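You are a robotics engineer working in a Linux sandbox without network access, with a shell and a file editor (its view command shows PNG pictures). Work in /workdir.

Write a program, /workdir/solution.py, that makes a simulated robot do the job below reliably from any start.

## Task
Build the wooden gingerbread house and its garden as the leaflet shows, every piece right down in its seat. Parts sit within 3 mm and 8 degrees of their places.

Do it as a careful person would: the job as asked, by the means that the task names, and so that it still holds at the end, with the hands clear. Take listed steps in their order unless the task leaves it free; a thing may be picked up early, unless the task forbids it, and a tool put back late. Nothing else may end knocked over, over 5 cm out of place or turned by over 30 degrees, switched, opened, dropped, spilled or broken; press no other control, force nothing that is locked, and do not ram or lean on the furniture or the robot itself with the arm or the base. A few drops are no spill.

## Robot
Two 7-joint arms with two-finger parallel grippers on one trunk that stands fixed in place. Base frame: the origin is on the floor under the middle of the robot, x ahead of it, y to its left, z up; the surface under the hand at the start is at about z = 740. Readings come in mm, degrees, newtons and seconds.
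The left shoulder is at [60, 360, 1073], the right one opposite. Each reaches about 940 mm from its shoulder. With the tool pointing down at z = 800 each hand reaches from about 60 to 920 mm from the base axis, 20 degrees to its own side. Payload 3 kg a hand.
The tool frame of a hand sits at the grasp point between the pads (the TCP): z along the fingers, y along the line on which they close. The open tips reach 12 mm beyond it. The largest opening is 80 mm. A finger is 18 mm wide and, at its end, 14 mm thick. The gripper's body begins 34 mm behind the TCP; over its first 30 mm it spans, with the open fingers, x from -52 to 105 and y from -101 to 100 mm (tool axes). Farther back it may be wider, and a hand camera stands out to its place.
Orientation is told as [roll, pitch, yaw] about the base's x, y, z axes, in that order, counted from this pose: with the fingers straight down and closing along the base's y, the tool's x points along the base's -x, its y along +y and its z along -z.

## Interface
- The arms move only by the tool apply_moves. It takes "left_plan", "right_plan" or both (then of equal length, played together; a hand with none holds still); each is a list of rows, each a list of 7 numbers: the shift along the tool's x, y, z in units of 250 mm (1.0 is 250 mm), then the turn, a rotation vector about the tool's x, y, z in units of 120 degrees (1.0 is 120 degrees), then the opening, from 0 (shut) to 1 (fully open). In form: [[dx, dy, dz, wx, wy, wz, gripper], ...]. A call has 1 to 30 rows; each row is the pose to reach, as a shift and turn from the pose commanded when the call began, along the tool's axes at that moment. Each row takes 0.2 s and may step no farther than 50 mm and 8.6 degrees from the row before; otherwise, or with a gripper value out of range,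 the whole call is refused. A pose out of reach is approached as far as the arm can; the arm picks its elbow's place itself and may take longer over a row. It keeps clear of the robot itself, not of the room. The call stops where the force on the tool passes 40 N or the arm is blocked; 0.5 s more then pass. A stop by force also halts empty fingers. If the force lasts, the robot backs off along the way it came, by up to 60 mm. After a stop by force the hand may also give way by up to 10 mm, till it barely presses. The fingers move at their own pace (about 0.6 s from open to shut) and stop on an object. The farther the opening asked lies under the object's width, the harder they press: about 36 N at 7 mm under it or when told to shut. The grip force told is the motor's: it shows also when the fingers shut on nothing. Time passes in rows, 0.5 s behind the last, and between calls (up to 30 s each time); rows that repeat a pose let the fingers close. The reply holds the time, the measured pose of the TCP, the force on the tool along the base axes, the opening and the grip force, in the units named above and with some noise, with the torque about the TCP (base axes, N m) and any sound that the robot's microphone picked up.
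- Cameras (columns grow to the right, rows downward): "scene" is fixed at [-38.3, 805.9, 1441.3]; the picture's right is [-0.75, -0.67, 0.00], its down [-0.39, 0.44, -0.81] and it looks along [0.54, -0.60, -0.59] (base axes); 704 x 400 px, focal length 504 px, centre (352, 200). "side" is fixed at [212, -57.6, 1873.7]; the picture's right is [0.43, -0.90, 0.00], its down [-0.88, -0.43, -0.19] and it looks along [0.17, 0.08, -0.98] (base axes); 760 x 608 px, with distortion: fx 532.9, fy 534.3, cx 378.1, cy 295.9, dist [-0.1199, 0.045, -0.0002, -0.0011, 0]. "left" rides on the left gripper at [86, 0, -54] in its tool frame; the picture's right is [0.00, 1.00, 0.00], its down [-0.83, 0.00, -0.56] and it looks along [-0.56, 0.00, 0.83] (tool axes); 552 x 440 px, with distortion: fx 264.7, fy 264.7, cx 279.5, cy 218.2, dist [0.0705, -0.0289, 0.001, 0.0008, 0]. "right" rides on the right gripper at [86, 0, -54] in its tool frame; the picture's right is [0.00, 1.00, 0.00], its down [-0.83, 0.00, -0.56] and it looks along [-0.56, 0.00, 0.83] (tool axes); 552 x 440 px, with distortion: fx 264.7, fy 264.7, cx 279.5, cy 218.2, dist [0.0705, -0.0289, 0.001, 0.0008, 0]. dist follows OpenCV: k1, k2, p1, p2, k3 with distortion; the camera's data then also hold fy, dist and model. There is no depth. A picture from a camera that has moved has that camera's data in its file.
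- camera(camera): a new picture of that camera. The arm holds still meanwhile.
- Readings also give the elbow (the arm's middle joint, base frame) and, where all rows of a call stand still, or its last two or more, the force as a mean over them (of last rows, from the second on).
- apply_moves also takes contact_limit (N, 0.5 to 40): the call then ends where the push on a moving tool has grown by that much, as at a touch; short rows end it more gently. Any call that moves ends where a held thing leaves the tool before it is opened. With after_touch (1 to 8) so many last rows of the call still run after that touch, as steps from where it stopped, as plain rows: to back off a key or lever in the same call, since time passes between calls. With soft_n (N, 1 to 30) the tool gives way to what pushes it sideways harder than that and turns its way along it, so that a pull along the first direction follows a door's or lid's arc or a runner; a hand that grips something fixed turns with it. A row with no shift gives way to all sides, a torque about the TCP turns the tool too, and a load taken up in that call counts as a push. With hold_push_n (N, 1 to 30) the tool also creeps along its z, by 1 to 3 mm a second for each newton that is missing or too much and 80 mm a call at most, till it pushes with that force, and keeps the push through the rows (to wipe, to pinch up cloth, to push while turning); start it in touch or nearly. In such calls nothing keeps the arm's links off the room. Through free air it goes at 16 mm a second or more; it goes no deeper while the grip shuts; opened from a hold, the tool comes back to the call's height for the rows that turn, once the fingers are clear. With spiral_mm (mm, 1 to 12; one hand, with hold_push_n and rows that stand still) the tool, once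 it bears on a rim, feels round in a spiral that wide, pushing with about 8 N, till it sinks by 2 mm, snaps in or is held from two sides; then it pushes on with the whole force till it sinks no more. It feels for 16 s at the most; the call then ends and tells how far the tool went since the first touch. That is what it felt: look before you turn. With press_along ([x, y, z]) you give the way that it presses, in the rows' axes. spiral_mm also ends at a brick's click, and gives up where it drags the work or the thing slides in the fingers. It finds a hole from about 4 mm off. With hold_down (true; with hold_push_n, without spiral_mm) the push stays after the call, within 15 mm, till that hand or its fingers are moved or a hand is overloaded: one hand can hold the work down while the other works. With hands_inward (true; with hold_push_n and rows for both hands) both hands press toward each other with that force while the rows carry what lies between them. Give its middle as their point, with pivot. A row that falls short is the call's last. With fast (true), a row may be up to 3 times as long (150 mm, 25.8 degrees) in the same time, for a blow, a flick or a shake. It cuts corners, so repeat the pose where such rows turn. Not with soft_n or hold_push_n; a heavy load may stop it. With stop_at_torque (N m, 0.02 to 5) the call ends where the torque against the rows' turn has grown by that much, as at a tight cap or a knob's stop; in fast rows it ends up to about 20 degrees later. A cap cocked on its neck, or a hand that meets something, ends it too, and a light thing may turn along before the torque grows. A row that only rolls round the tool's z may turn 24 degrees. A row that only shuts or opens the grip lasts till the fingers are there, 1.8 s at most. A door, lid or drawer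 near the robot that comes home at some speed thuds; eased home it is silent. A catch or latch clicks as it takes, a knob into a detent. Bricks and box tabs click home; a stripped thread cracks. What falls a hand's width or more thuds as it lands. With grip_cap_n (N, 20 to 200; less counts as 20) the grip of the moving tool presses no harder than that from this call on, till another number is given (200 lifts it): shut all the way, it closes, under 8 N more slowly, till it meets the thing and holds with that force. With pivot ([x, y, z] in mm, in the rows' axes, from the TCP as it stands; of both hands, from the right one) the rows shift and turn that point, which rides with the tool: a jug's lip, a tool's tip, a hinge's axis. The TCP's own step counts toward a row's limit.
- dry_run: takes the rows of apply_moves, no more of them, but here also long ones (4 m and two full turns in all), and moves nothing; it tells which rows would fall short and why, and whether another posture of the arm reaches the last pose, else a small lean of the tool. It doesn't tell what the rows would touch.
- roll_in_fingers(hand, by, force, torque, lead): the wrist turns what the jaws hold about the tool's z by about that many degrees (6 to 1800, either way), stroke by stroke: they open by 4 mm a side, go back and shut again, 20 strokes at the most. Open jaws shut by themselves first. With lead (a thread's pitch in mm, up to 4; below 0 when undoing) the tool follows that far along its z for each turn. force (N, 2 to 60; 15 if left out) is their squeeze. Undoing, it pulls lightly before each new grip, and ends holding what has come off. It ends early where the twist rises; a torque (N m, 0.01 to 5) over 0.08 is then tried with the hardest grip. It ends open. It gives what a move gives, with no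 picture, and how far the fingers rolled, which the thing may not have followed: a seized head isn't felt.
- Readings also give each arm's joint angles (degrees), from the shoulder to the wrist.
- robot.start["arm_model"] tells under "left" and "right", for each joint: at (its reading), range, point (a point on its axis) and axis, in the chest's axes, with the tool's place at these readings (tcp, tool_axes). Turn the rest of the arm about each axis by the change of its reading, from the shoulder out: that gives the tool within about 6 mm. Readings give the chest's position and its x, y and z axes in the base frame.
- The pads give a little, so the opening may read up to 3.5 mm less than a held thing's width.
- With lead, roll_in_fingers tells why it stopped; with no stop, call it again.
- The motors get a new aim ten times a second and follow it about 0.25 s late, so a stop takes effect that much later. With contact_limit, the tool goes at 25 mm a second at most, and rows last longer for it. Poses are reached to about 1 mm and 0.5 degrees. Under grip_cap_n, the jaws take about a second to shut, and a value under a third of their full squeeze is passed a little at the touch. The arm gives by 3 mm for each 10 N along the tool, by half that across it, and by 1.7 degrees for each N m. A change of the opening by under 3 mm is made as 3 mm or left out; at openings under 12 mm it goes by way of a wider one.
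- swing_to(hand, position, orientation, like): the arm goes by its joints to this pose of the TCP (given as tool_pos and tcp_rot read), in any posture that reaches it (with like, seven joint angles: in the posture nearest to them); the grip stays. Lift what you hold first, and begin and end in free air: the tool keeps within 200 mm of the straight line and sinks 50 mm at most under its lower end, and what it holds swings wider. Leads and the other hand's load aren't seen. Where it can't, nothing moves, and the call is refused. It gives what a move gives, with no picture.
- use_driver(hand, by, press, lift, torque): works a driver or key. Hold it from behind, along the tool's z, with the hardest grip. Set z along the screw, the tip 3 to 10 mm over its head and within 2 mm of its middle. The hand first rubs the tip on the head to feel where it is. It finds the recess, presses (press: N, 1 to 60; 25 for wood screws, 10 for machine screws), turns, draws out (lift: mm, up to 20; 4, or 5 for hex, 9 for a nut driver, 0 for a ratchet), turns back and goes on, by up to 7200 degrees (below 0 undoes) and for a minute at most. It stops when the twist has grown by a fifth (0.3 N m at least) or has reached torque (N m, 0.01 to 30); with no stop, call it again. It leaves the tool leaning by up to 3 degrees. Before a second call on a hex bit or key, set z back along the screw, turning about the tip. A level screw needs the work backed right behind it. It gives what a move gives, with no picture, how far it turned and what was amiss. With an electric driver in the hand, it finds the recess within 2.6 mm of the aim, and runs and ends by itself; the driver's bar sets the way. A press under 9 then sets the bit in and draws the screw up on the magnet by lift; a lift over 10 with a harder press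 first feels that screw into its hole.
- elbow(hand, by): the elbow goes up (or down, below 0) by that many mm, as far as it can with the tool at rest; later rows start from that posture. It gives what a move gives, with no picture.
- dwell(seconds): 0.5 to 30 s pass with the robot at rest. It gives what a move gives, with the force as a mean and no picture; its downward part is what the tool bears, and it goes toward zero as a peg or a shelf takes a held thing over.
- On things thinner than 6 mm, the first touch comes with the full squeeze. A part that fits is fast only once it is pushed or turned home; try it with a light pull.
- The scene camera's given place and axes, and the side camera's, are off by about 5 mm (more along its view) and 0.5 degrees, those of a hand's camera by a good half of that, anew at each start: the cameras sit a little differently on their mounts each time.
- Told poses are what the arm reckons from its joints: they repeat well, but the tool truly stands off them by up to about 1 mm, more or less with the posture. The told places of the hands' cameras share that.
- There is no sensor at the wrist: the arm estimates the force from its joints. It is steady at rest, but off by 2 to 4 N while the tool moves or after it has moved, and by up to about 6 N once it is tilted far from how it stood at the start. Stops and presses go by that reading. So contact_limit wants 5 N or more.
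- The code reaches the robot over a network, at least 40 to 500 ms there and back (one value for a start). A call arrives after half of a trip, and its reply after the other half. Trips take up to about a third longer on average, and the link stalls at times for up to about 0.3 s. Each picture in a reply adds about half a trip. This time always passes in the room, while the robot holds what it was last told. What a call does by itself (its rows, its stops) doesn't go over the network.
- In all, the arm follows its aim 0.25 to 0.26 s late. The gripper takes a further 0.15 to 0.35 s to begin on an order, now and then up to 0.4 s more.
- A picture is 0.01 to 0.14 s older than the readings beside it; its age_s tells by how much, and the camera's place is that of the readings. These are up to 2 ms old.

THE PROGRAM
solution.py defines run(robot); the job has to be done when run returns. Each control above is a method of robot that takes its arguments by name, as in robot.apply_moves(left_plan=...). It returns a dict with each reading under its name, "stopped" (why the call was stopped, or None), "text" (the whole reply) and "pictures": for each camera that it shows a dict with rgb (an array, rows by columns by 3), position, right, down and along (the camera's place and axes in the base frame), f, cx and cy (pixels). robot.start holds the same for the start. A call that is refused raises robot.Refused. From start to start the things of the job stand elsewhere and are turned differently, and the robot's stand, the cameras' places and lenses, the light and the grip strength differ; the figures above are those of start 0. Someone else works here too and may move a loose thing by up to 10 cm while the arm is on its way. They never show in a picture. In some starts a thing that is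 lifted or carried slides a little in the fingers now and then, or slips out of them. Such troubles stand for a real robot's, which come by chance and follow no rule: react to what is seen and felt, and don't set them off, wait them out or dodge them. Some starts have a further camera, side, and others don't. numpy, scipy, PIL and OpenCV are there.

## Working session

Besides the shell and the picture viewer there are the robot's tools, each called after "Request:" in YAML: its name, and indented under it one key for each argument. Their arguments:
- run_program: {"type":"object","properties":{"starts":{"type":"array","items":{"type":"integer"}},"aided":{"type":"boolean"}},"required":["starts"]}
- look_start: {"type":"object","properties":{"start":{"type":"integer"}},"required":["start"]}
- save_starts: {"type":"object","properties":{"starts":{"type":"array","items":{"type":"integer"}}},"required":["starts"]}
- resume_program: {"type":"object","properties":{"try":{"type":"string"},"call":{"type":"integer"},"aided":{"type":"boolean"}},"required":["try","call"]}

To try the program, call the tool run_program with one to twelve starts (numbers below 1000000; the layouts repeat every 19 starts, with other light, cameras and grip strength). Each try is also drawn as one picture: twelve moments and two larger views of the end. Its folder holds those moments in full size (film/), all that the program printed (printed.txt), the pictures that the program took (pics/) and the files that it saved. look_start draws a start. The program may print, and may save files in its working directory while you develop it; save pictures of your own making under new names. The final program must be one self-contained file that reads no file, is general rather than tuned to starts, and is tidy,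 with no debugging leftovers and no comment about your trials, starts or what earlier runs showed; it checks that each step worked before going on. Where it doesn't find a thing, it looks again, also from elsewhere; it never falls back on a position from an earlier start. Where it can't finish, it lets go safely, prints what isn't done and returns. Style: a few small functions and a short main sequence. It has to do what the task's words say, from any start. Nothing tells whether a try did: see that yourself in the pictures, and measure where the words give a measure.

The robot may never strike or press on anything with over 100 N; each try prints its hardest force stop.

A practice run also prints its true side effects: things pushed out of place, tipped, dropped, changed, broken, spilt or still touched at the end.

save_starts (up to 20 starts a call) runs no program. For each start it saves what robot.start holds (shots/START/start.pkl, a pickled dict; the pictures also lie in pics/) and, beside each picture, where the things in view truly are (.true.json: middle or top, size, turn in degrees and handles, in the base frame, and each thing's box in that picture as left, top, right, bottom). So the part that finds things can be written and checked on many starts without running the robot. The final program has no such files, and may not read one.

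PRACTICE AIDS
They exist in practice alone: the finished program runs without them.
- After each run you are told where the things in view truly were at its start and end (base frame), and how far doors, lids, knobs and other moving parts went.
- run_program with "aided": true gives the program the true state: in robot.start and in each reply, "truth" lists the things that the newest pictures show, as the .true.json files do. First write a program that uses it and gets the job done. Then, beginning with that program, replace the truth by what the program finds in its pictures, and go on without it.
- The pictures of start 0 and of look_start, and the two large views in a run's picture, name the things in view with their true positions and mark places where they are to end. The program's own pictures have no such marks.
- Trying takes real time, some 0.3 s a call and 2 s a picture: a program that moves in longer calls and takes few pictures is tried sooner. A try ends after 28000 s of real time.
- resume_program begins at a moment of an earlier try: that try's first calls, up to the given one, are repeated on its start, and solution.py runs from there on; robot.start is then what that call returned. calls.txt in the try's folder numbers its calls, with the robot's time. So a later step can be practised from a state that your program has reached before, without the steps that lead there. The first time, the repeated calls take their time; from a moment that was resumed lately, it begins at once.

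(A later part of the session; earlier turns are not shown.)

```bash
cat /tmp/bash_jobs.1000/76f862f958a4/rc 2>/dev/null; ps aux | grep python | head; cat /tmp/o1 /tmp/o2; cd /workdir/dev; ls; wc -l p*.py
```

```text
agent     2409  0.0  0.0   4320  2692 ?        S    06:31   0:00 grep python
ba0.py
build.sh
cal0.pkl
cal0.py
cal1.pkl
cal2.pkl
d_debug.py
dbg.py
lib0.py
meas.py
mont.py
p1_geo.py
p2_models.py
p3_vision.py
p4_arm.py
p5_plan.py
p6_task.py
t1.py
t10.py
t11.py
t12.py
t13.py
t2.py
t3.py
t4.py
t5.py
t6.py
t7.py
t8.py
t9.py
tri.py
x_cal.py
  202 p1_geo.py
  142 p2_models.py
  276 p3_vision.py
  112 p4_arm.py
  153 p5_plan.py
  426 p6_task.py
 1311 total
```

```bash
cd /workdir/dev; cat p1_geo.py p2_models.py
```

```text
"""Builds the wooden gingerbread house and its garden in the leaflet's order.

Lengths are in mm and angles in degrees; poses are 4 x 4 matrices in the base frame unless named otherwise.
"""
import collections
import copy
import functools
import itertools

import cv2
import numpy as np
from scipy.spatial import ConvexHull
from scipy.spatial.transform import Rotation

X, Y, Z = np.eye(3)
RANDOM = np.random.default_rng(0)


class Trouble(Exception):
    """A step did not work out."""


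# ---------------------------------------------------------------- poses and solids

def pose(position=(0, 0, 0), rotation=None):
    result = np.eye(4)
    result[:3, 3] = position
    if rotation is not None:
        result[:3, :3] = rotation
    return result


def shift(x=0.0, y=0.0, z=0.0):
    return pose((x, y, z))


def turn(axis, degrees):
    return pose(rotation=cv2.Rodrigues(np.radians(degrees) * np.asarray(axis, float))[0])


def inverse(frame):
    return pose(-frame[:3, :3].T @ frame[:3, 3], frame[:3, :3].T)


def apply(frame, points):
    return points @ frame[:3, :3].T + frame[:3, 3]


def twist(frame):
    """The shift and the rotation vector of a pose."""
    return np.r_[frame[:3, 3], Rotation.from_matrix(frame[:3, :3]).as_rotvec(degrees=True)]


def untwist(six):
    return shift(*six[:3]) @ turn(six[3:], 1)


def unit(vectors):
    return vectors / (np.linalg.norm(vectors, axis=-1, keepdims=True) + 1e-12)


def dot(a, b):
    return np.einsum('...i,...i->...', a, b)


def box(xs, ys, zs):
    return np.array(list(itertools.product(*[(-s, s) if np.isscalar(s) else s for s in (xs, ys, zs)])), float)


def slab(outline, half=3.0):
    """A plate with this outline in x and z."""
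    return np.array([(x, y, z) for x, z in outline for y in (-half, half)], float)


def circle(x, y, radius, corners=24):
    angles = np.arange(corners) * 2 * np.pi / corners
    return np.c_[x + radius * np.cos(angles), y + radius * np.sin(angles)]


def rectangle(x, y, half_x, half_y):
    return np.array([(-1, -1), (1, -1), (1, 1), (-1, 1)]) * (half_x, half_y) + (x, y)


def lathe(profile):
    return np.array([(*point, z) for radius, z in profile for point in circle(0, 0, radius)])


def dome(radius, foot, top):
    return lathe([(radius, foot)] + [(radius * np.cos(a), top - radius + radius * np.sin(a))
                                     for a in np.radians([0, 18, 36, 54, 72, 86])])


def peg(half_x, half_y, length, chamfer=1.0):
    return np.r_[box(half_x, half_y, (chamfer - length, 0)), box(half_x - chamfer, half_y - chamfer, (-length, 0))]


class Solids:
    """A union of convex bodies, each given by its corners."""

    def __init__(self, bodies):
        self.hulls = [ConvexHull(corners) for corners in bodies]
        planes = [np.unique(hull.equations.round(5) + 0.0, axis=0) for hull in self.hulls]
        self.planes = np.concatenate(planes)
        self.first = np.cumsum([0] + [len(p) for p in planes[:-1]])
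        self.corners = np.concatenate([hull.points[hull.vertices] for hull in self.hulls])
        self.middle = (self.corners.min(0) + self.corners.max(0)) / 2
        self.radius = np.linalg.norm(self.corners - self.middle, axis=1).max()

    def distances(self, points):
        """Each point's distance from each body, below zero inside."""
        return np.maximum.reduceat(points @ self.planes[:, :3].T + self.planes[:, 3], self.first, axis=1)

    def hide(self, eye, points, margin=-0.15):
        """Tells which points these bodies, grown by the margin, hide from the eye."""
        rays = points - eye
        share = np.clip(dot(self.middle - eye, rays) / dot(rays, rays), 0, 1)
        near = np.linalg.norm(eye + rays * share[:, None] - self.middle, axis=1) < self.radius + 3
        rate = rays[near] @ self.planes[:, :3].T + 1e-9
        cross = -(self.planes[:, :3] @ eye + self.planes[:, 3] - margin) / rate
        enter = np.maximum.reduceat(np.where(rate < 0, cross, 0), self.first, axis=1)
        leave = np.minimum.reduceat(np.where(rate > 0, cross, 1), self.first, axis=1)
        near[near] = (enter < np.minimum(leave, 1)).any(1)
        return near


class Shape(Solids):
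    """Coloured bodies and the marks on them, with points spread over their faces and edges.

    A mark is (frame, outline, sign): an anticlockwise outline in that frame's x-y plane, with
    sign 1 where its inside is the lighter and -1 where it is the darker.
    """

    def __init__(self, bodies, marks=(), step=2.0):
        super().__init__([corners for _, corners in bodies])
        self.step = step
        faces = [self._face_points(k, colour) for k, (colour, _) in enumerate(bodies)]
        self.points, self.normals, self.colours = map(np.concatenate, zip(*faces))
        edges = [self._edge_points(k) for k in range(len(bodies))] + [self._mark_points(*mark) for mark in marks]
        self.edges, self.tangents, self.left, self.right, self.signs = map(np.concatenate, zip(*edges))
        self.steps = np.full(len(self.edges), step)
        self.cloud = np.r_[self.corners, self.edges[self.signs == 0], self.points]
        self.cloud = self.cloud[np.unique(np.round(self.cloud / 3), axis=0, return_index=True)[1]]

    def resting(self, down):
        """The pose in which the shape rests on the plane z = 0 with about this side down."""
        planes = ConvexHull(self.corners).equations
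        depths = -(planes[:, :3] @ self.middle + planes[:, 3])
        face = np.argmax(planes[:, :3] @ down / depths)
        rotation = Rotation.align_vectors([-Z], [planes[face, :3]])[0].as_matrix()
        return pose(depths[face] * Z - rotation @ self.middle, rotation)

    def _others(self, k, points):
        return np.delete(self.distances(points), k, axis=1).min(1, initial=9)

    def _face_points(self, k, colour):
        hull = self.hulls[k]
        triangles = hull.points[hull.simplices]
        areas = np.linalg.norm(np.cross(triangles[:, 1] - triangles[:, 0], triangles[:, 2] - triangles[:, 0]), axis=1)
        faces = RANDOM.choice(len(areas), int(hull.area / (2 * self.step) ** 2) + 1, p=areas / areas.sum())
        points = np.einsum('nk,nki->ni', RANDOM.dirichlet([1, 1, 1], len(faces)), triangles[faces])
        normals = hull.equations[faces, :3]
        keep = self._others(k, points + 0.1 * normals) > 0
        return points[keep], normals[keep], np.full(keep.sum(), colour)

    def _along(self, a, b):
        count = max(1, round(np.linalg.norm(b - a) / self.step))
        return [(a + (b - a) * (i + 0.5) / count, unit(b - a)) for i in range(count)]

    def _edge_points(self, k):
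        hull, rows = self.hulls[k], []
        for face, (corners, neighbours) in enumerate(zip(hull.simplices, hull.neighbors)):
            for opposite, other in enumerate(neighbours):
                left, right = hull.equations[[face, other], :3]
                if other > face and left @ right < 0.9999:
                    rows += [(*sample, left, right) for sample in self._along(*hull.points[np.delete(corners, opposite)])]
        points, tangents, left, right = map(np.array, zip(*rows))
        keep = self._others(k, points) > -0.05
        for face, other in ((left, right), (right, left)):
            beyond = points + 0.3 * unit(other - face * dot(face, other)[:, None])
            keep &= (self._others(k, beyond - 0.1 * face) > 0) | (self._others(k, beyond + 0.1 * face) < 0)
        return points[keep], tangents[keep], left[keep], right[keep], np.zeros(keep.sum())

    def _mark_points(self, frame, outline, sign):
        corners = apply(frame, np.c_[outline, np.zeros(len(outline))])
        rows = [sample for a, b in zip(corners, np.roll(corners, -1, 0)) for sample in self._along(a, b)]
        points, tangents = map(np.array, zip(*rows))
        normals = np.tile(frame[:3, 2], (len(points), 1))
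        return points, tangents, normals, normals, np.full(len(points), float(sign))


class Assembly(Shape):
    """Shapes that move as one, each given with its pose in the whole."""

    def __init__(self, members):
        Solids.__init__(self, [apply(frame, hull.points) for shape, frame in members for hull in shape.hulls])
        for names, carry in ((('points', 'edges', 'cloud'), apply),
                             (('normals', 'tangents', 'left', 'right'), lambda frame, rows: rows @ frame[:3, :3].T),
                             (('colours', 'signs', 'steps'), lambda frame, rows: rows)):
            for name in names:
                setattr(self, name, np.concatenate([carry(frame, getattr(shape, name)) for shape, frame in members]))


# ---------------------------------------------------------------- the kit

TABLE_Z = 740.0
DECK = 18.0                     # thickness of the base board, the tray and the rack
SLOPE = 35.0                    # of the roof
WHITE, WOOD, BROWN, ICED, RED, PINK, GREEN, BLACK = range(8)
CHROMAS = np.array([(0.2, -0.21, 0.1), (0.36, -0.46, 0.1), (0.6, -0.62, 0.16), (0.44, -0.32, 0.17),
                    (1.1, -0.27, 0.32), (0.7, 0.0, 0.3), (-0.55, -0.55, 0.32)])    # log r/g, log b/g against the table; spread
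HALF_TURNS = [turn(Z, a) for a in (0, 180)]
QUARTER_TURNS = [turn(Z, a) for a in (0, 90, 180, 270)]
FACES = [turn(Z, a) @ shift(y=-3) @ turn(X, 90) for a in (0, 180)]


def mirrored(corners):
    return [corners, corners * (-1, 1, 1)]


def post_shape():
    column = np.r_[box((3.4, 10), (3.4, 10), (0, 68.5)), box((4.9, 10), (4.9, 10), (0, 70))]
    return Shape([(WHITE, box(5, 5, (0, 70))), (WHITE, peg(6, 6, 12))]
                 + [(WHITE, apply(quarter, column)) for quarter in QUARTER_TURNS])


def wall_shape():
    plate = slab([(-37.5, 0), (37.5, 0), (39.5, 2), (39.5, 86), (-39.5, 86), (-39.5, 2)])
    dots = [circle(x, z, 2.4, 8) for x in np.arange(-4, 5) * 7.0 for z in (7.5, 77.5)]
    return Shape([(BROWN, plate)], [(face, mark, 1) for face in FACES for mark in dots + [rectangle(0, 44, 19.8, 17.4)]])


def gable_shape():
    bodies = [slab([(-47.5, 0), (47.5, 0), (49.5, 2), (49.5, 72), (-49.5, 72), (-49.5, 2)]), box(7.4, 3, (72, 119.3))]
    bodies += mirrored(slab([(7.4, 72), (86.6, 72), (7.4, 127.5)]))
    bodies += mirrored(slab([(77.6, 72), (90, 72), (90, 81.2), (83.1, 86), (77.6, 78.3)]))
    dots = [circle(side * (14.1 + 7.05 * k), 117.5 - 4.93 * k, 2.4, 8) for k in range(9) for side in (-1, 1)]
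    dots += [circle(0, 84.5, 12.2), circle(-30, 30, 4, 12), circle(30, 30, 4, 12)]
    return Shape([(BROWN, body) for body in bodies], [(face, mark, 1) for face in FACES for mark in dots])


def beam_shape():
    keel = np.r_[box(7, 41.5, (-3, 0)), box(7, 39.5, (-6, 0))]
    return Shape([(WHITE, box(7, 60, (0, 20))), (WHITE, keel)], [(shift(z=20), rectangle(0, 0, 3.85, 3.85), -1)])


def roof_shape():
    keel = np.r_[box(30, 41.5, (-3, 0)), box(30, 39.5, (-6, 0))]
    rings = [(shift(z=6), circle(x, y, radius, 16), sign) for x in np.arange(-31.5, 32, 21) for y in range(-50, 51, 20)
             for radius, sign in ((9.5, 1), (8.1, -1))]
    return Shape([(ICED, box(42, 60, (0, 6))), (ICED, keel), (RED, dome(9, 6, 26))], rings, 2.5)


def chimney_shape():
    cap = np.array([(*point, z) for x, y in rectangle(0, 0, 10, 10) for radius, z in ((1.2, 28), (2, 29.2), (2, 33.8), (1.2, 35))
                    for point in circle(x, y, radius, 8)])
    return Shape([(RED, box(10, 10, (0, 28))), (WHITE, cap), (WHITE, peg(3.5, 3.5, 11))], step=1.5)


def lollipop_shape():
    disc = apply(shift(z=63) @ turn(X, 90), lathe([(17, -5), (17, 5)]))
    return Shape([(PINK, disc), (WHITE, box(3.5, 3.5, (0, 47))), (WHITE, peg(3.5, 3.5, 12))], step=1.5)


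def gumdrop_shape():
    return Shape([(GREEN, dome(9, 0, 20.3)), (WOOD, lathe([(3, -12), (4, -11), (4, 0)]))], step=1.5)


def fence_shape():
    pickets = [slab([(x - 5.5, 16), (x + 5.5, 16), (x + 5.5, 28), (x, 34), (x - 5.5, 28)]) for x in (-22.5, -7.5, 7.5, 22.5)]
    return Shape([(RED, body) for body in [box(28, 3, (0, 16)), peg(20, 3, 12)] + pickets], step=1.5)


def deck_shape(colour, outline, holes):
    plate = np.array([(*point, z) for point in outline for z in (-DECK, 0)])
    return Shape([(colour, plate)], [(pose(), hole, -1) for hole in holes], 3.0)


HOLES = {'post': rectangle(0, 0, 6.35, 6.35), 'lollipop': rectangle(0, 0, 3.85, 3.85),
         'chimney': rectangle(0, 0, 3.85, 3.85), 'gumdrop': circle(0, 0, 4.35, 12), 'fence': rectangle(0, 0, 20.35, 3.35),
         'wall': rectangle(0, 0, 39.85, 3.35), 'gable': rectangle(0, 0, 49.85, 3.35)}
ROOF_SEAT = shift(7.4, 0, 127.5) @ turn(Y, SLOPE) @ shift(x=43.2)
SEATS = {      # on the base board, in the leaflet's order; the garden lies toward -y
    'post': [shift(x, y) for y in (80, -10) for x in (-55, 55)],
    'wall': [shift(x, 35) @ turn(Z, 90) for x in (-55, 55)],
    'gable': [shift(0, y) for y in (80, -10)],
    'beam': [shift(0, 35, 119.3)],
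    'roof': [shift(0, 35) @ half @ ROOF_SEAT for half in HALF_TURNS],
    'chimney': [shift(0, 35, 139.3)],
    'lollipop': [shift(x, -45) for x in (-106, 106)],
    'gumdrop': [shift(x, y) for y in (-47, -83) for x in (-27, 27)],
    'fence': [shift(x, -87) for x in (-88, 88)]}
TRAY_SEATS = {'post': [shift(x, 35) for x in (-90, -30, 30, 90)], 'lollipop': [shift(x, 105) for x in (-50, 50)],
              'fence': [shift(x, -35) for x in (-75, 75)], 'chimney': [shift(0, -35)],
              'gumdrop': [shift(x, -105) for x in (-90, -30, 30, 90)]}
RACK_SEATS = {'wall': [shift(0, y, -13) for y in (-75, -25)], 'gable': [shift(0, y, -13) for y in (25, 75)]}


def holes(seats, kinds):
    return [HOLES[kind] + seat[:2, 3] for kind in kinds for seat in seats[kind]]


def board_shape():
    outline = np.concatenate([circle(x, y, 12) for x, y in rectangle(0, 0, 118, 93)])
    return deck_shape(WHITE, outline, holes(SEATS, ('post', 'lollipop', 'gumdrop', 'fence')))


def leaflet_shape():
    return Shape([(WHITE, apply(turn(X, 60), box(210, (0, 297), (-1, 0)))), (WHITE, box(210, (4, 190), (0, 2)))], step=6.0)


SHAPES = {'post': post_shape(), 'wall': wall_shape(), 'gable': gable_shape(), 'beam': beam_shape(), 'roof': roof_shape(),
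          'chimney': chimney_shape(), 'lollipop': lollipop_shape(), 'gumdrop': gumdrop_shape(), 'fence': fence_shape(),
          'board': board_shape(), 'leaflet': leaflet_shape(),
          'tray': deck_shape(WOOD, rectangle(0, 0, 120, 135), holes(TRAY_SEATS, TRAY_SEATS)),
          'rack': deck_shape(WOOD, rectangle(0, 0, 62.5, 100), holes(RACK_SEATS, RACK_SEATS))}
STOCK = {'board': [], 'tray': [(kind, seat) for kind in ('post', 'lollipop', 'fence') for seat in TRAY_SEATS[kind]],
         'rack': [(kind, seat) for kind in RACK_SEATS for seat in RACK_SEATS[kind]]}      # what each deck holds at first
FIXTURES = ('tray', 'rack', 'board', 'leaflet')
SYMMETRIES = {**dict.fromkeys(SEATS, HALF_TURNS), 'post': QUARTER_TURNS, 'chimney': QUARTER_TURNS,
              'gumdrop': [turn(Z, a) for a in range(0, 360, 10)]}
DOWN_SIDES = {**dict.fromkeys(('wall', 'gable', 'lollipop', 'fence'), [Y]),
              **dict.fromkeys(('post', 'beam', 'chimney'), [-Z, X, Z]),
              'gumdrop': [-Z, X], 'roof': [-Z, Z + 0.5 * X, Z + 0.35 * Y]}
RESTS = {**{kind: np.array([SHAPES[kind].resting(side) for side in sides]) for kind, sides in DOWN_SIDES.items()},
         **dict.fromkeys(STOCK, shift(z=DECK)[None]), 'leaflet': pose()[None]}


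# ---------------------------------------------------------------- the hand

OPEN = 80.0
DOWN = turn(Y, 180)             # the tool frame with the fingers straight down
MOUNT = shift(86, 0, -54) @ turn(Y, -34.2) @ turn(Z, 90)        # the hand's camera in the tool frame, as told
FINGER = Solids([box(9.3, (0, 14), (-7, 12)), np.r_[box(9.5, (8, 14), (-7, 0)), box(11, (12, 26), (-36, -22))]])
PALM = Solids([np.r_[box(22, 101, (-40, -34)), box(32, 104, (-112, -70))], box((-53, -28), 17, (-84, -43)),
               slab([(73, -60), (92, -46), (110, -70), (90, -86)], 15), slab([(28, -86), (80, -68), (84, -78), (30, -99)], 7),
               lathe([(46, -100), (46, -295)]), box(35, 92, (-152, -100))])
PALM_FACE = Solids([box(22, 101, (-40, -34))])
PADS = Shape([(BLACK, apply(half, box(8.8, (39.8, 49), (-4.8, 9.9)))) for half in HALF_TURNS], step=1.0)       # when open


def finger_frames(width):
    return [half @ shift(y=width / 2) for half in HALF_TURNS]
```

```bash
kill -- -$(cat /tmp/bash_jobs.1000/76f862f958a4/pid); cd /workdir/dev; cat p3_vision.py p4_arm.py
```

```text
# ---------------------------------------------------------------- pictures

def chroma(rgb):
    logs = np.log(rgb.astype(np.float32) + 12)
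    return logs[..., ::2] - logs[..., 1:2]


class View:
    """A picture of a hand's camera, with the pose and the opening of that hand."""

    def __init__(self, picture, hand):
        self.hand, self.width = hand, hand.width
        self.image = cv2.GaussianBlur(picture['rgb'].astype(np.float32), (0, 0), 0.7)
        self.size = np.array(self.image.shape[1::-1])
        self.focal = np.array([picture['f'], picture['fy']], np.float32)
        self.centre = np.array([picture['cx'], picture['cy']], np.float32) - 0.5
        self.distortion = np.array(picture['dist'], np.float32)
        axes = Rotation.from_matrix(np.c_[picture['right'], picture['down'], picture['along']]).as_matrix()
        self.tool = hand.offset @ pose(picture['position'], axes) @ inverse(MOUNT)

    @property
    def camera(self):
        return self.tool @ self.hand.mount

    def colours(self):
        """For each pixel and colour, 1 for a match down to -1 for none."""
        off = np.linalg.norm((chroma(self.image) - self.hand.tint)[:, :, None] - CHROMAS[:, :2], axis=3) / CHROMAS[:, 2]
        return (2 / (1 + np.dstack([off, self.image.max(2) / 80]) ** 4) - 1).astype(np.float32)

    def grain(self):
        """For each pixel, a complex number with twice the angle of its gradient, and a size of 1 at a clear edge."""
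        slopes = cv2.Sobel(self.image, -1, 1, 0, scale=1 / 8) + 1j * cv2.Sobel(self.image, -1, 0, 1, scale=1 / 8)
        grain = (slopes ** 2).sum(2) / ((np.abs(slopes) ** 2).sum(2) + 40)
        return cv2.GaussianBlur(grain.real, (0, 0), 1) + 1j * cv2.GaussianBlur(grain.imag, (0, 0), 1)

    def project(self, points):
        """Pixels of points in the camera's frame."""
        depth = np.maximum(points[..., 2], 1e-3)
        x, y = np.clip(points[..., 0] / depth, -1.6, 1.6), np.clip(points[..., 1] / depth, -1.6, 1.6)
        k1, k2, p1, p2, k3 = self.distortion
        r2 = x * x + y * y
        radial = 1 + r2 * (k1 + r2 * (k2 + r2 * k3))
        bent = np.stack([x * radial + 2 * p1 * x * y + p2 * (r2 + 2 * x * x),
                         y * radial + 2 * p2 * x * y + p1 * (r2 + 2 * y * y)], -1)
        return (bent * self.focal + self.centre).astype(np.float32)

    def meet(self, pixels, height):
        """The points at this height that the pixels show."""
        flat = cv2.undistortPoints(((pixels - self.centre) / self.focal)[:, None], np.eye(3), self.distortion)[:, 0]
        rays, eye = np.c_[flat, np.ones(len(flat))] @ self.camera[:3, :3].T, self.camera[:3, 3]
        return eye + rays * ((height - eye[2]) / np.minimum(rays[:, 2], -1e-3))[:, None]

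    def framed(self, pixels, border=4):
        return ((pixels > border) & (pixels < self.size - 1 - border)).all(-1)

    def shows(self, points, others=(), fingers=True):
        """Tells which points of the camera's frame lie in the picture, clear of the hand and of other things."""
        seen = self.framed(self.project(points))
        hand = [(FINGER, self.tool @ frame) for frame in finger_frames(self.width)] + [(PALM_FACE, self.tool)]
        for solids, frame, margin in [(*o, 0.7) for o in hand * fingers] + [(*o, -0.15) for o in others]:
            to_local = inverse(frame) @ self.camera
            seen[seen] = ~solids.hide(to_local[:3, 3], apply(to_local, points[seen]), margin)
        return seen

    def clear(self, others, fingers=True):
        """A map of the pixels that neither the hand nor these things cover."""
        covered = np.zeros(self.image.shape[:2], np.uint8)
        hand = [(FINGER, self.tool @ frame) for frame in finger_frames(self.width)] + [(PALM_FACE, self.tool)]
        for solids, frame in hand * fingers + list(others):
            for hull in solids.hulls:
                corners = apply(inverse(self.camera) @ frame, hull.points)
                if (corners[:, 2] > 5).sum() > 2:
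                    outline = cv2.convexHull(self.project(corners[corners[:, 2] > 5]).round().astype(np.int32))
                    cv2.fillConvexPoly(covered, outline, 1)
        return cv2.dilate(covered, np.ones((5, 5))) == 0


# ---------------------------------------------------------------- fitting shapes to edges

def visible_edges(shape, frame, view, others=()):
    """Numbers of the shape's edge points that should show in the view."""
    eye = (inverse(frame) @ view.camera)[:3, 3]
    rays = unit(shape.edges - eye)
    left, right = dot(shape.left, rays), dot(shape.right, rays)
    sharp = (dot(shape.left, shape.right) < 0.85) | (shape.signs != 0)
    facing = np.minimum(left, right) < np.where(shape.signs != 0, -0.25, 0)
    index = np.flatnonzero(np.where(sharp, facing & (np.abs(dot(shape.tangents, rays)) < 0.97), left * right < 0))
    points = apply(inverse(view.camera) @ frame, shape.edges[index])
    return index[view.shows(points, [(shape, frame), *others], shape is not PADS)]


def match_edges(shape, frame, view, index, reach):
    """Looks across each edge point for the picture's edge, up to reach pixels away.

    Gives the points and their cross directions in the shape's frame, the mm to a pixel,
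    the offsets found in pixels and a weight for each.
    """
    to_camera = inverse(view.camera) @ frame
    points, sums = shape.edges[index], shape.left[index] + shape.right[index]
    rays = unit(points - inverse(to_camera)[:3, 3])
    smooth = (dot(shape.left, shape.right)[index] >= 0.85) & (shape.signs[index] == 0)
    across = unit(np.where(smooth[:, None], sums - rays * dot(sums, rays)[:, None], np.cross(rays, shape.tangents[index])))
    seen = apply(to_camera, points)
    pixels = view.project(seen)
    stride = view.project(seen + 0.2 * across @ to_camera[:3, :3].T) - pixels
    scale = 0.2 / (np.linalg.norm(stride, axis=1) + 1e-9)
    offsets = np.arange(-reach - 1, reach + 1.1, 0.5, dtype=np.float32)
    maps = pixels[:, None] + unit(stride)[:, None] * offsets[:, None]
    profile = cv2.remap(view.image, maps.astype(np.float32), None, cv2.INTER_CUBIC, borderMode=cv2.BORDER_REPLICATE)
    change = profile[:, 2:] - profile[:, :-2]
    slope = np.linalg.norm(change, axis=2)
    before, peak, after = slope[:, :-2], slope[:, 1:-1], slope[:, 2:]
    allowed = (peak >= before) & (peak > after) & (shape.signs[index, None] * change[:, 1:-1].sum(2) <= 0)
    strength = peak ** 2 / (peak ** 2 + 8.0 ** 2) * allowed
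    best = np.argmax(strength * peak ** 0.25 * np.exp(-(offsets[2:-2] / reach) ** 2), axis=1)
    at = np.arange(len(best)), best
    fraction = (after[at] - before[at]) / (2 * (2 * peak[at] - before[at] - after[at]) + 1e-6)
    return points, across, scale, offsets[2:-2][best] + 0.5 * np.clip(fraction, -1, 1), strength[at]


def edge_equations(shape, frame, view, index, reach):
    """Weighted linear equations for the twist, in the shape's frame, that lays its edges on the picture's."""
    points, across, scale, offsets, strength = match_edges(shape, frame, view, index, reach)
    noise = 0.3 + 0.25 * reach
    weight = np.sqrt(strength / (1 + (offsets / (0.35 * reach)) ** 2) ** 2 * np.minimum(1, shape.steps[index] / scale / 3)) / noise
    rows = np.c_[across, np.radians(np.cross(points, across))] / scale[:, None]
    return rows * weight[:, None], offsets * weight, strength * (np.abs(offsets) < 1.2)


def adjoint(frame):
    """Turns a twist told in this frame into the same twist told in the outer one."""
    rotation = frame[:3, :3]
    return np.block([[rotation, np.radians(np.cross(frame[:3, 3], rotation.T).T)], [np.zeros((3, 3)), rotation]])


def fit(shape, guess, views, spread, axes=None, others=(), reaches=(6, 4, 3, 2, 1.5, 1.5), start=None):
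    """Fits a shape's pose to the edges in the views.

    The pose may differ from the guess by about spread: three shifts and three turns, told in the frame
    axes. Gives the pose and the share of the shape's edges that were found.
    """
    axes = pose(apply(guess, shape.middle)) if axes is None else axes
    six = np.zeros(6) if start is None else twist(inverse(axes) @ start @ inverse(guess) @ axes)
    for turn_number, reach in enumerate(reaches):
        frame = axes @ untwist(six) @ inverse(axes) @ guess
        if turn_number % 2 == 0:
            indices = [visible_edges(shape, frame, view, others) for view in views]
        parts = [edge_equations(shape, frame, view, index, reach) for view, index in zip(views, indices) if len(index) > 3]
        if not parts:
            return guess, 0.0
        rows, values, found = map(np.concatenate, zip(*parts))
        rows = rows @ adjoint(inverse(frame) @ axes @ shift(*six[:3]))
        prior = 1 / np.square(spread)
        six = six + np.linalg.solve(rows.T @ rows + np.diag(prior), rows.T @ values - prior * six)
    return axes @ untwist(six) @ inverse(axes) @ guess, found.sum() / (len(found) + 8)


# ---------------------------------------------------------------- searching for shapes

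def jittered(frames, pivot, spread, count):
    """Copies of the poses, each shifted and turned at random about that point of it."""
    frames = np.repeat(frames, count, axis=0)
    six = RANDOM.normal(size=(len(frames), 6)) * spread * (np.arange(len(frames)) % count > 0)[:, None]
    pivots = frames[:, :3, :3] @ pivot + frames[:, :3, 3]
    frames[:, :3, :3] = Rotation.from_rotvec(six[:, 3:], degrees=True).as_matrix() @ frames[:, :3, :3]
    frames[:, :3, 3] = pivots + six[:, :3] - frames[:, :3, :3] @ pivot
    return frames


def likeness(shape, frames, views, clear):
    """How well the shape's colours and edges match the clear parts of the views, at each of many poses: 2 at best."""
    faces = np.linspace(0, len(shape.points) - 1, 90).astype(int)
    edges = np.linspace(0, len(shape.edges) - 1, 200).astype(int)
    sums = np.zeros((4, len(frames)))
    for view, usable in zip(views, clear):
        local = (inverse(view.camera) @ frames).astype(np.float32)
        near = view.framed(view.project(local[:, :3, :3] @ shape.middle + local[:, :3, 3]), -shape.radius / 2)
        rotations, origins = local[near, :3, :3].transpose(0, 2, 1), local[near, None, :3, 3]

        def sample(points, normals):
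            points = points.astype(np.float32) @ rotations + origins
            pixels = view.project(points)
            column, row = np.clip(pixels + 0.5, 0, view.size - 1).astype(int).transpose(2, 0, 1)
            facing = [-dot(unit(points), n.astype(np.float32) @ rotations) for n in normals]
            return points, pixels, (row, column), usable[row, column] & view.framed(pixels), facing

        _, _, at, seen, (facing,) = sample(shape.points[faces], [shape.normals[faces]])
        weight = seen * np.maximum(facing, 0)
        sums[:2, near] += (weight * view.colours[(*at, shape.colours[faces])]).sum(1), weight.sum(1)
        points, pixels, at, seen, (left, right) = sample(shape.edges[edges], [shape.left[edges], shape.right[edges]])
        sharp = (dot(shape.left, shape.right)[edges] < 0.85) | (shape.signs[edges] != 0)
        weight = seen * np.where(left * right < 0, 1, 0.5 * sharp * (left > 0))
        along = unit(view.project(points + shape.tangents[edges].astype(np.float32) @ rotations) - pixels)
        sums[2:, near] += (weight * -(view.grain[at] * (along[..., 0] - 1j * along[..., 1]) ** 2).real).sum(1), weight.sum(1)
    return sums[0] / (sums[1] + 5) + 1.5 * sums[2] / (sums[3] + 10)


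def climb(shape, frames, views, clear, spread, keep=40):
    """Improves the likeliest of many poses by ever smaller random steps; gives them and their scores, best first."""
    frames = frames[np.argsort(-likeness(shape, frames, views, clear))]
    cells = np.c_[(frames[:, :3, :3] @ shape.middle + frames[:, :3, 3]) / (4 * spread[0]), 3 * frames[:, 2, 2]]
    frames = frames[np.sort(np.unique(np.c_[cells.round(), np.arange(len(frames)) % 2], axis=0, return_index=True)[1])[:keep]]
    for scale in (1, 0.7, 0.5, 0.3, 0.2, 0.1):
        brood = jittered(frames, shape.middle, scale * np.asarray(spread), 16)
        scores = likeness(shape, brood, views, clear).reshape(-1, 16)
        frames, scores = brood[16 * np.arange(len(frames)) + scores.argmax(1)], scores.max(1)
    order = np.argsort(-scores)
    return frames[order], scores[order]


def guesses(shape, rest, view, usable, count):
    """Poses at random in which the shape, resting as told, lays one of its level edges on an edge of its colour."""
    tinted = cv2.dilate(view.colours[..., np.bincount(shape.colours).argmax()], np.ones((3, 3))) > 0
    spots = np.argwhere(usable & tinted & (np.abs(view.grain) > 0.35))[:, ::-1]
    if len(spots) == 0:
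        return np.zeros((0, 4, 4))
    _, cells, crowds = np.unique(spots // 48 @ (1, 99), return_inverse=True, return_counts=True)
    spots = RANDOM.choice(spots, count, p=crowds[cells] ** -0.5 / (crowds ** 0.5).sum())
    along = 1j * np.sqrt(view.grain[spots[:, 1], spots[:, 0]]) * RANDOM.choice([-3, 3], count)
    picks = RANDOM.choice(np.flatnonzero(np.abs(shape.tangents @ rest[2, :3]) < 0.2), count)
    points, tangents = apply(rest, shape.edges[picks]), shape.tangents[picks] @ rest[:3, :3].T
    here, ahead = (view.meet(pixels, points[:, 2]) for pixels in (spots, spots + np.c_[along.real, along.imag]))
    yaws = np.arctan2(*(ahead - here).T[1::-1]) - np.arctan2(tangents[:, 1], tangents[:, 0])
    frames = np.tile(pose(), (count, 1, 1))
    frames[:, :3, :3] = Rotation.from_rotvec(yaws[:, None] * Z).as_matrix()
    frames[:, :3, 3] = here - dot(frames[:, :3, :3], points[:, None])
    return frames @ rest


def calibrate(hand, views, shape, guess):
    """Refines where the hand's camera sits, from the pads and from a deck seen from many sides; gives the deck's pose."""
    spread = np.r_[[5, 5, 5, 0.5, 0.5, 0.5], [9, 9, 1, 0.03, 0.03, 3], [0.3, 0.3, 0.3, 0.03, 0.03, 0.03] * len(views)]
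    errors, mount = np.zeros(len(spread)), hand.mount
    for reach in (8, 6, 4, 3, 2, 1.5, 1.5, 1.5):
        matrix, vector, sixes = np.diag(spread ** -2.0), -errors / spread ** 2, errors.reshape(-1, 6)
        for k, view in enumerate(map(copy.copy, views), 2):
            view.tool = view.tool @ untwist(sixes[k])
            for target, frame in ((shape, guess @ untwist(sixes[1])), (PADS, view.tool)):
                index = visible_edges(target, frame, view)
                if len(index) > 10:
                    rows, values, _ = edge_equations(target, frame, view, index, reach)
                    full = np.zeros((len(rows), len(sixes), 6))
                    full[:, 0] = -rows @ adjoint(inverse(frame) @ view.tool)
                    if target is shape:
                        full[:, 1], full[:, k] = rows, full[:, 0]
                    full, weight = full.reshape(len(rows), -1), 1 if target is shape else 2 / len(views)
                    matrix, vector = matrix + weight * full.T @ full, vector + weight * full.T @ values
        errors = errors + np.linalg.solve(matrix, vector)
        hand.mount = untwist(errors[:6]) @ mount
    return guess @ untwist(errors[6:12])


def find_pads(hand, views):
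    """Finds roughly where the hand's camera sits, from the pads of the open fingers; also the table's tint."""
    tints = np.concatenate([chroma(view.image[:280:4, ::4]).reshape(-1, 2) for view in views])
    blueness = tints[:, 1] - tints[:, 0]
    hand.tint = np.median(tints[blueness > np.percentile(blueness, 92) - 0.12], axis=0)
    view = copy.copy(views[0])
    view.image = np.mean([other.image for other in views], axis=0)
    guesses = jittered(view.tool[None], np.zeros(3), [5, 5, 5, 0, 0, 0], 3000)
    frames, _ = climb(PADS, guesses, [view], [view.clear([], False)], [1.5, 1.5, 1.5, 0, 0, 0], 10)
    hand.mount = inverse(frames[0]) @ view.camera


def table_bounds(views):
    """The least and the greatest x and y at which the views show the table's top."""
    points = []
    for view in views:
        plain = np.linalg.norm(chroma(view.image[::4, ::4]) - view.hand.tint, axis=2) < 0.07
        pixels = 4 * np.argwhere(cv2.erode(plain.astype(np.uint8), np.ones((3, 3))))[:, ::-1]
        points += [view.meet(pixels, TABLE_Z)[:, :2]] if len(pixels) else []
    return np.percentile(np.concatenate(points), [0.2, 99.8], axis=0)


# ---------------------------------------------------------------- the arms

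class Chain:
    """The joints of an arm, for telling beforehand what it can reach."""

    def __init__(self, model, chest):
        self.at, self.limits = np.array(model['at']), np.array(model['range'])
        self.points, self.axes = apply(chest, np.array(model['point'])), unit(np.array(model['axis']) @ chest[:3, :3].T)
        self.tool = chest @ pose(model['tcp'], Rotation.from_matrix(np.transpose(model['tool_axes'])).as_matrix())
        self.limits[3, 0], self.limits[5, 0] = 30, 0         # beyond these the elbow or the wrist turns over

    def forward(self, joints):
        """The tool's poses at many sets of joint angles, and their Jacobians."""
        frames, lines = np.tile(pose(), (len(joints), 1, 1)), []
        for point, axis, angles in zip(self.points, self.axes, (joints - self.at).T):
            lines.append((frames[:, :3, :3] @ point + frames[:, :3, 3], frames[:, :3, :3] @ axis))
            step = np.tile(pose(), (len(joints), 1, 1))
            step[:, :3, :3] = Rotation.from_rotvec(angles[:, None] * axis, degrees=True).as_matrix()
            step[:, :3, 3] = point - step[:, :3, :3] @ point
            frames = frames @ step
        frames = frames @ self.tool
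        return frames, np.stack([np.c_[np.radians(np.cross(axis, frames[:, :3, 3] - point)), 4 * axis]
                                 for point, axis in lines], axis=2)

    def solve(self, targets):
        """Joint angles with the elbow up for many poses, and how many degrees each set keeps from the limits."""
        bearing = np.degrees(np.arctan2(*(targets[:, :2, 3] - self.points[0, :2]).T[::-1]))
        yaw = np.degrees(np.arctan2(-targets[:, 0, 1], targets[:, 1, 1]))
        easy = np.tile([0.0, 25, 0, 100, 0, 55, 0], (len(targets), 1))
        easy[:, 0] = self.axes[0, 2] * bearing
        easy[:, 6] = (-self.axes[0, 2] * (yaw - bearing) + 225) % 360 - 225
        joints = easy.copy()
        for pull in np.r_[np.full(20, 0.2), np.zeros(8)]:
            frames, jacobians = self.forward(joints)
            turns = Rotation.from_matrix(targets[:, :3, :3] @ frames[:, :3, :3].transpose(0, 2, 1)).as_rotvec(degrees=True)
            errors = np.c_[targets[:, :3, 3] - frames[:, :3, 3], 4 * turns]
            drift = pull * (easy - joints) * [0, 0, 1, 0, 0.3, 0, 0]
            rest = errors - dot(jacobians, drift[:, None])
            gains = np.linalg.solve(jacobians @ jacobians.transpose(0, 2, 1) + 0.2 * np.eye(6), rest[..., None])
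            joints = np.clip(joints + np.clip(drift + (gains * jacobians).sum(1), -12, 12), *self.limits.T)
        margins = np.minimum(joints - self.limits[:, 0], self.limits[:, 1] - joints).min(1)
        return joints, np.where(np.linalg.norm(errors, axis=1) < 1, margins, -1)


def interpolated(poses, step):
    """Poses along these, at most step mm and 7.5 degrees apart, without the first."""
    result = []
    for start, end in zip(poses, poses[1:]):
        six = twist(inverse(start) @ end)
        count = int(max(np.linalg.norm(six[:3]) / step, np.linalg.norm(six[3:]) / 7.5)) + 1
        result += [start @ untwist(six * (k + 1) / count) for k in range(count)]
    return result


class Hand:
    """One arm with its gripper and its camera."""

    def __init__(self, robot, side):
        self.robot, self.side, self.sign = robot, side, 1 if side == 'left' else -1
        chest = pose(robot.start['chest position'], np.transpose(robot.start['chest axes']))
        self.chain = Chain(robot.start['arm_model'][side], chest)
        self.mount, self.tint, self.offset, self.bias = MOUNT, np.zeros(2), pose(), pose()
        self.opening, self.load = OPEN, None
        self.read(robot.start)

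    def read(self, reply):
        rotation = Rotation.from_euler('xyz', reply[self.side + '_tcp_rot'], degrees=True).as_matrix()
        self.reading = pose(reply[self.side + '_tool_pos'], rotation) @ DOWN
        self.width, self.joints = reply[self.side + '_width'], np.array(reply[self.side + '_joint angles'])
        if self.load and 'left the tool' in (reply['stopped'] or ''):
            raise Trouble(f'the {self.load.kind} slipped out of the fingers')
        return not reply['stopped'] and 'out of reach' not in reply['text']

    @property
    def frame(self):
        return self.offset @ self.reading @ self.bias

    def look(self):
        view = View(self.robot.camera(camera=self.side)['pictures'][self.side], self)
        self.bias = inverse(self.offset @ self.reading) @ view.tool
        return view

    def plan(self, poses):
        rows = [twist(inverse(self.frame) @ target) / (250, 250, 250, 120, 120, 120) for target in poses]
        return {self.side + '_plan': [[*map(float, row), self.opening / OPEN] for row in rows]}

    def reaches(self, poses):
        return 'fall short' not in self.robot.dry_run(**self.plan(poses))['text']

    def move(self, *poses, step=40, rest=0, **options):
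        """Goes through the poses and stays for some rows; tells whether nothing stopped it."""
        poses = interpolated([self.frame, *poses], step) + [poses[-1]] * rest
        return all(self.read(self.robot.apply_moves(**self.plan(poses[k:k + 22]), **options))
                   for k in range(0, len(poses), 22))

    def settle(self, target, point=np.zeros(3)):
        """Corrects the pose till that point of the tool frame is where it should be."""
        for _ in range(4):
            error = inverse(self.frame) @ target
            if np.linalg.norm((apply(error, point) - point) @ self.frame[:2, :3].T) < 0.3 and np.abs(twist(error)).max() < 0.9:
                return
            self.move(target, step=10)

    def set_opening(self, opening):
        self.opening = opening
        self.move(self.frame, rest=1)

    def slide(self, vector, step, limit):
        """Shifts the hand, till the force on it grows by the limit; tells whether it went all the way."""
        return self.move(shift(*vector) @ self.frame, step=step, contact_limit=limit)
```

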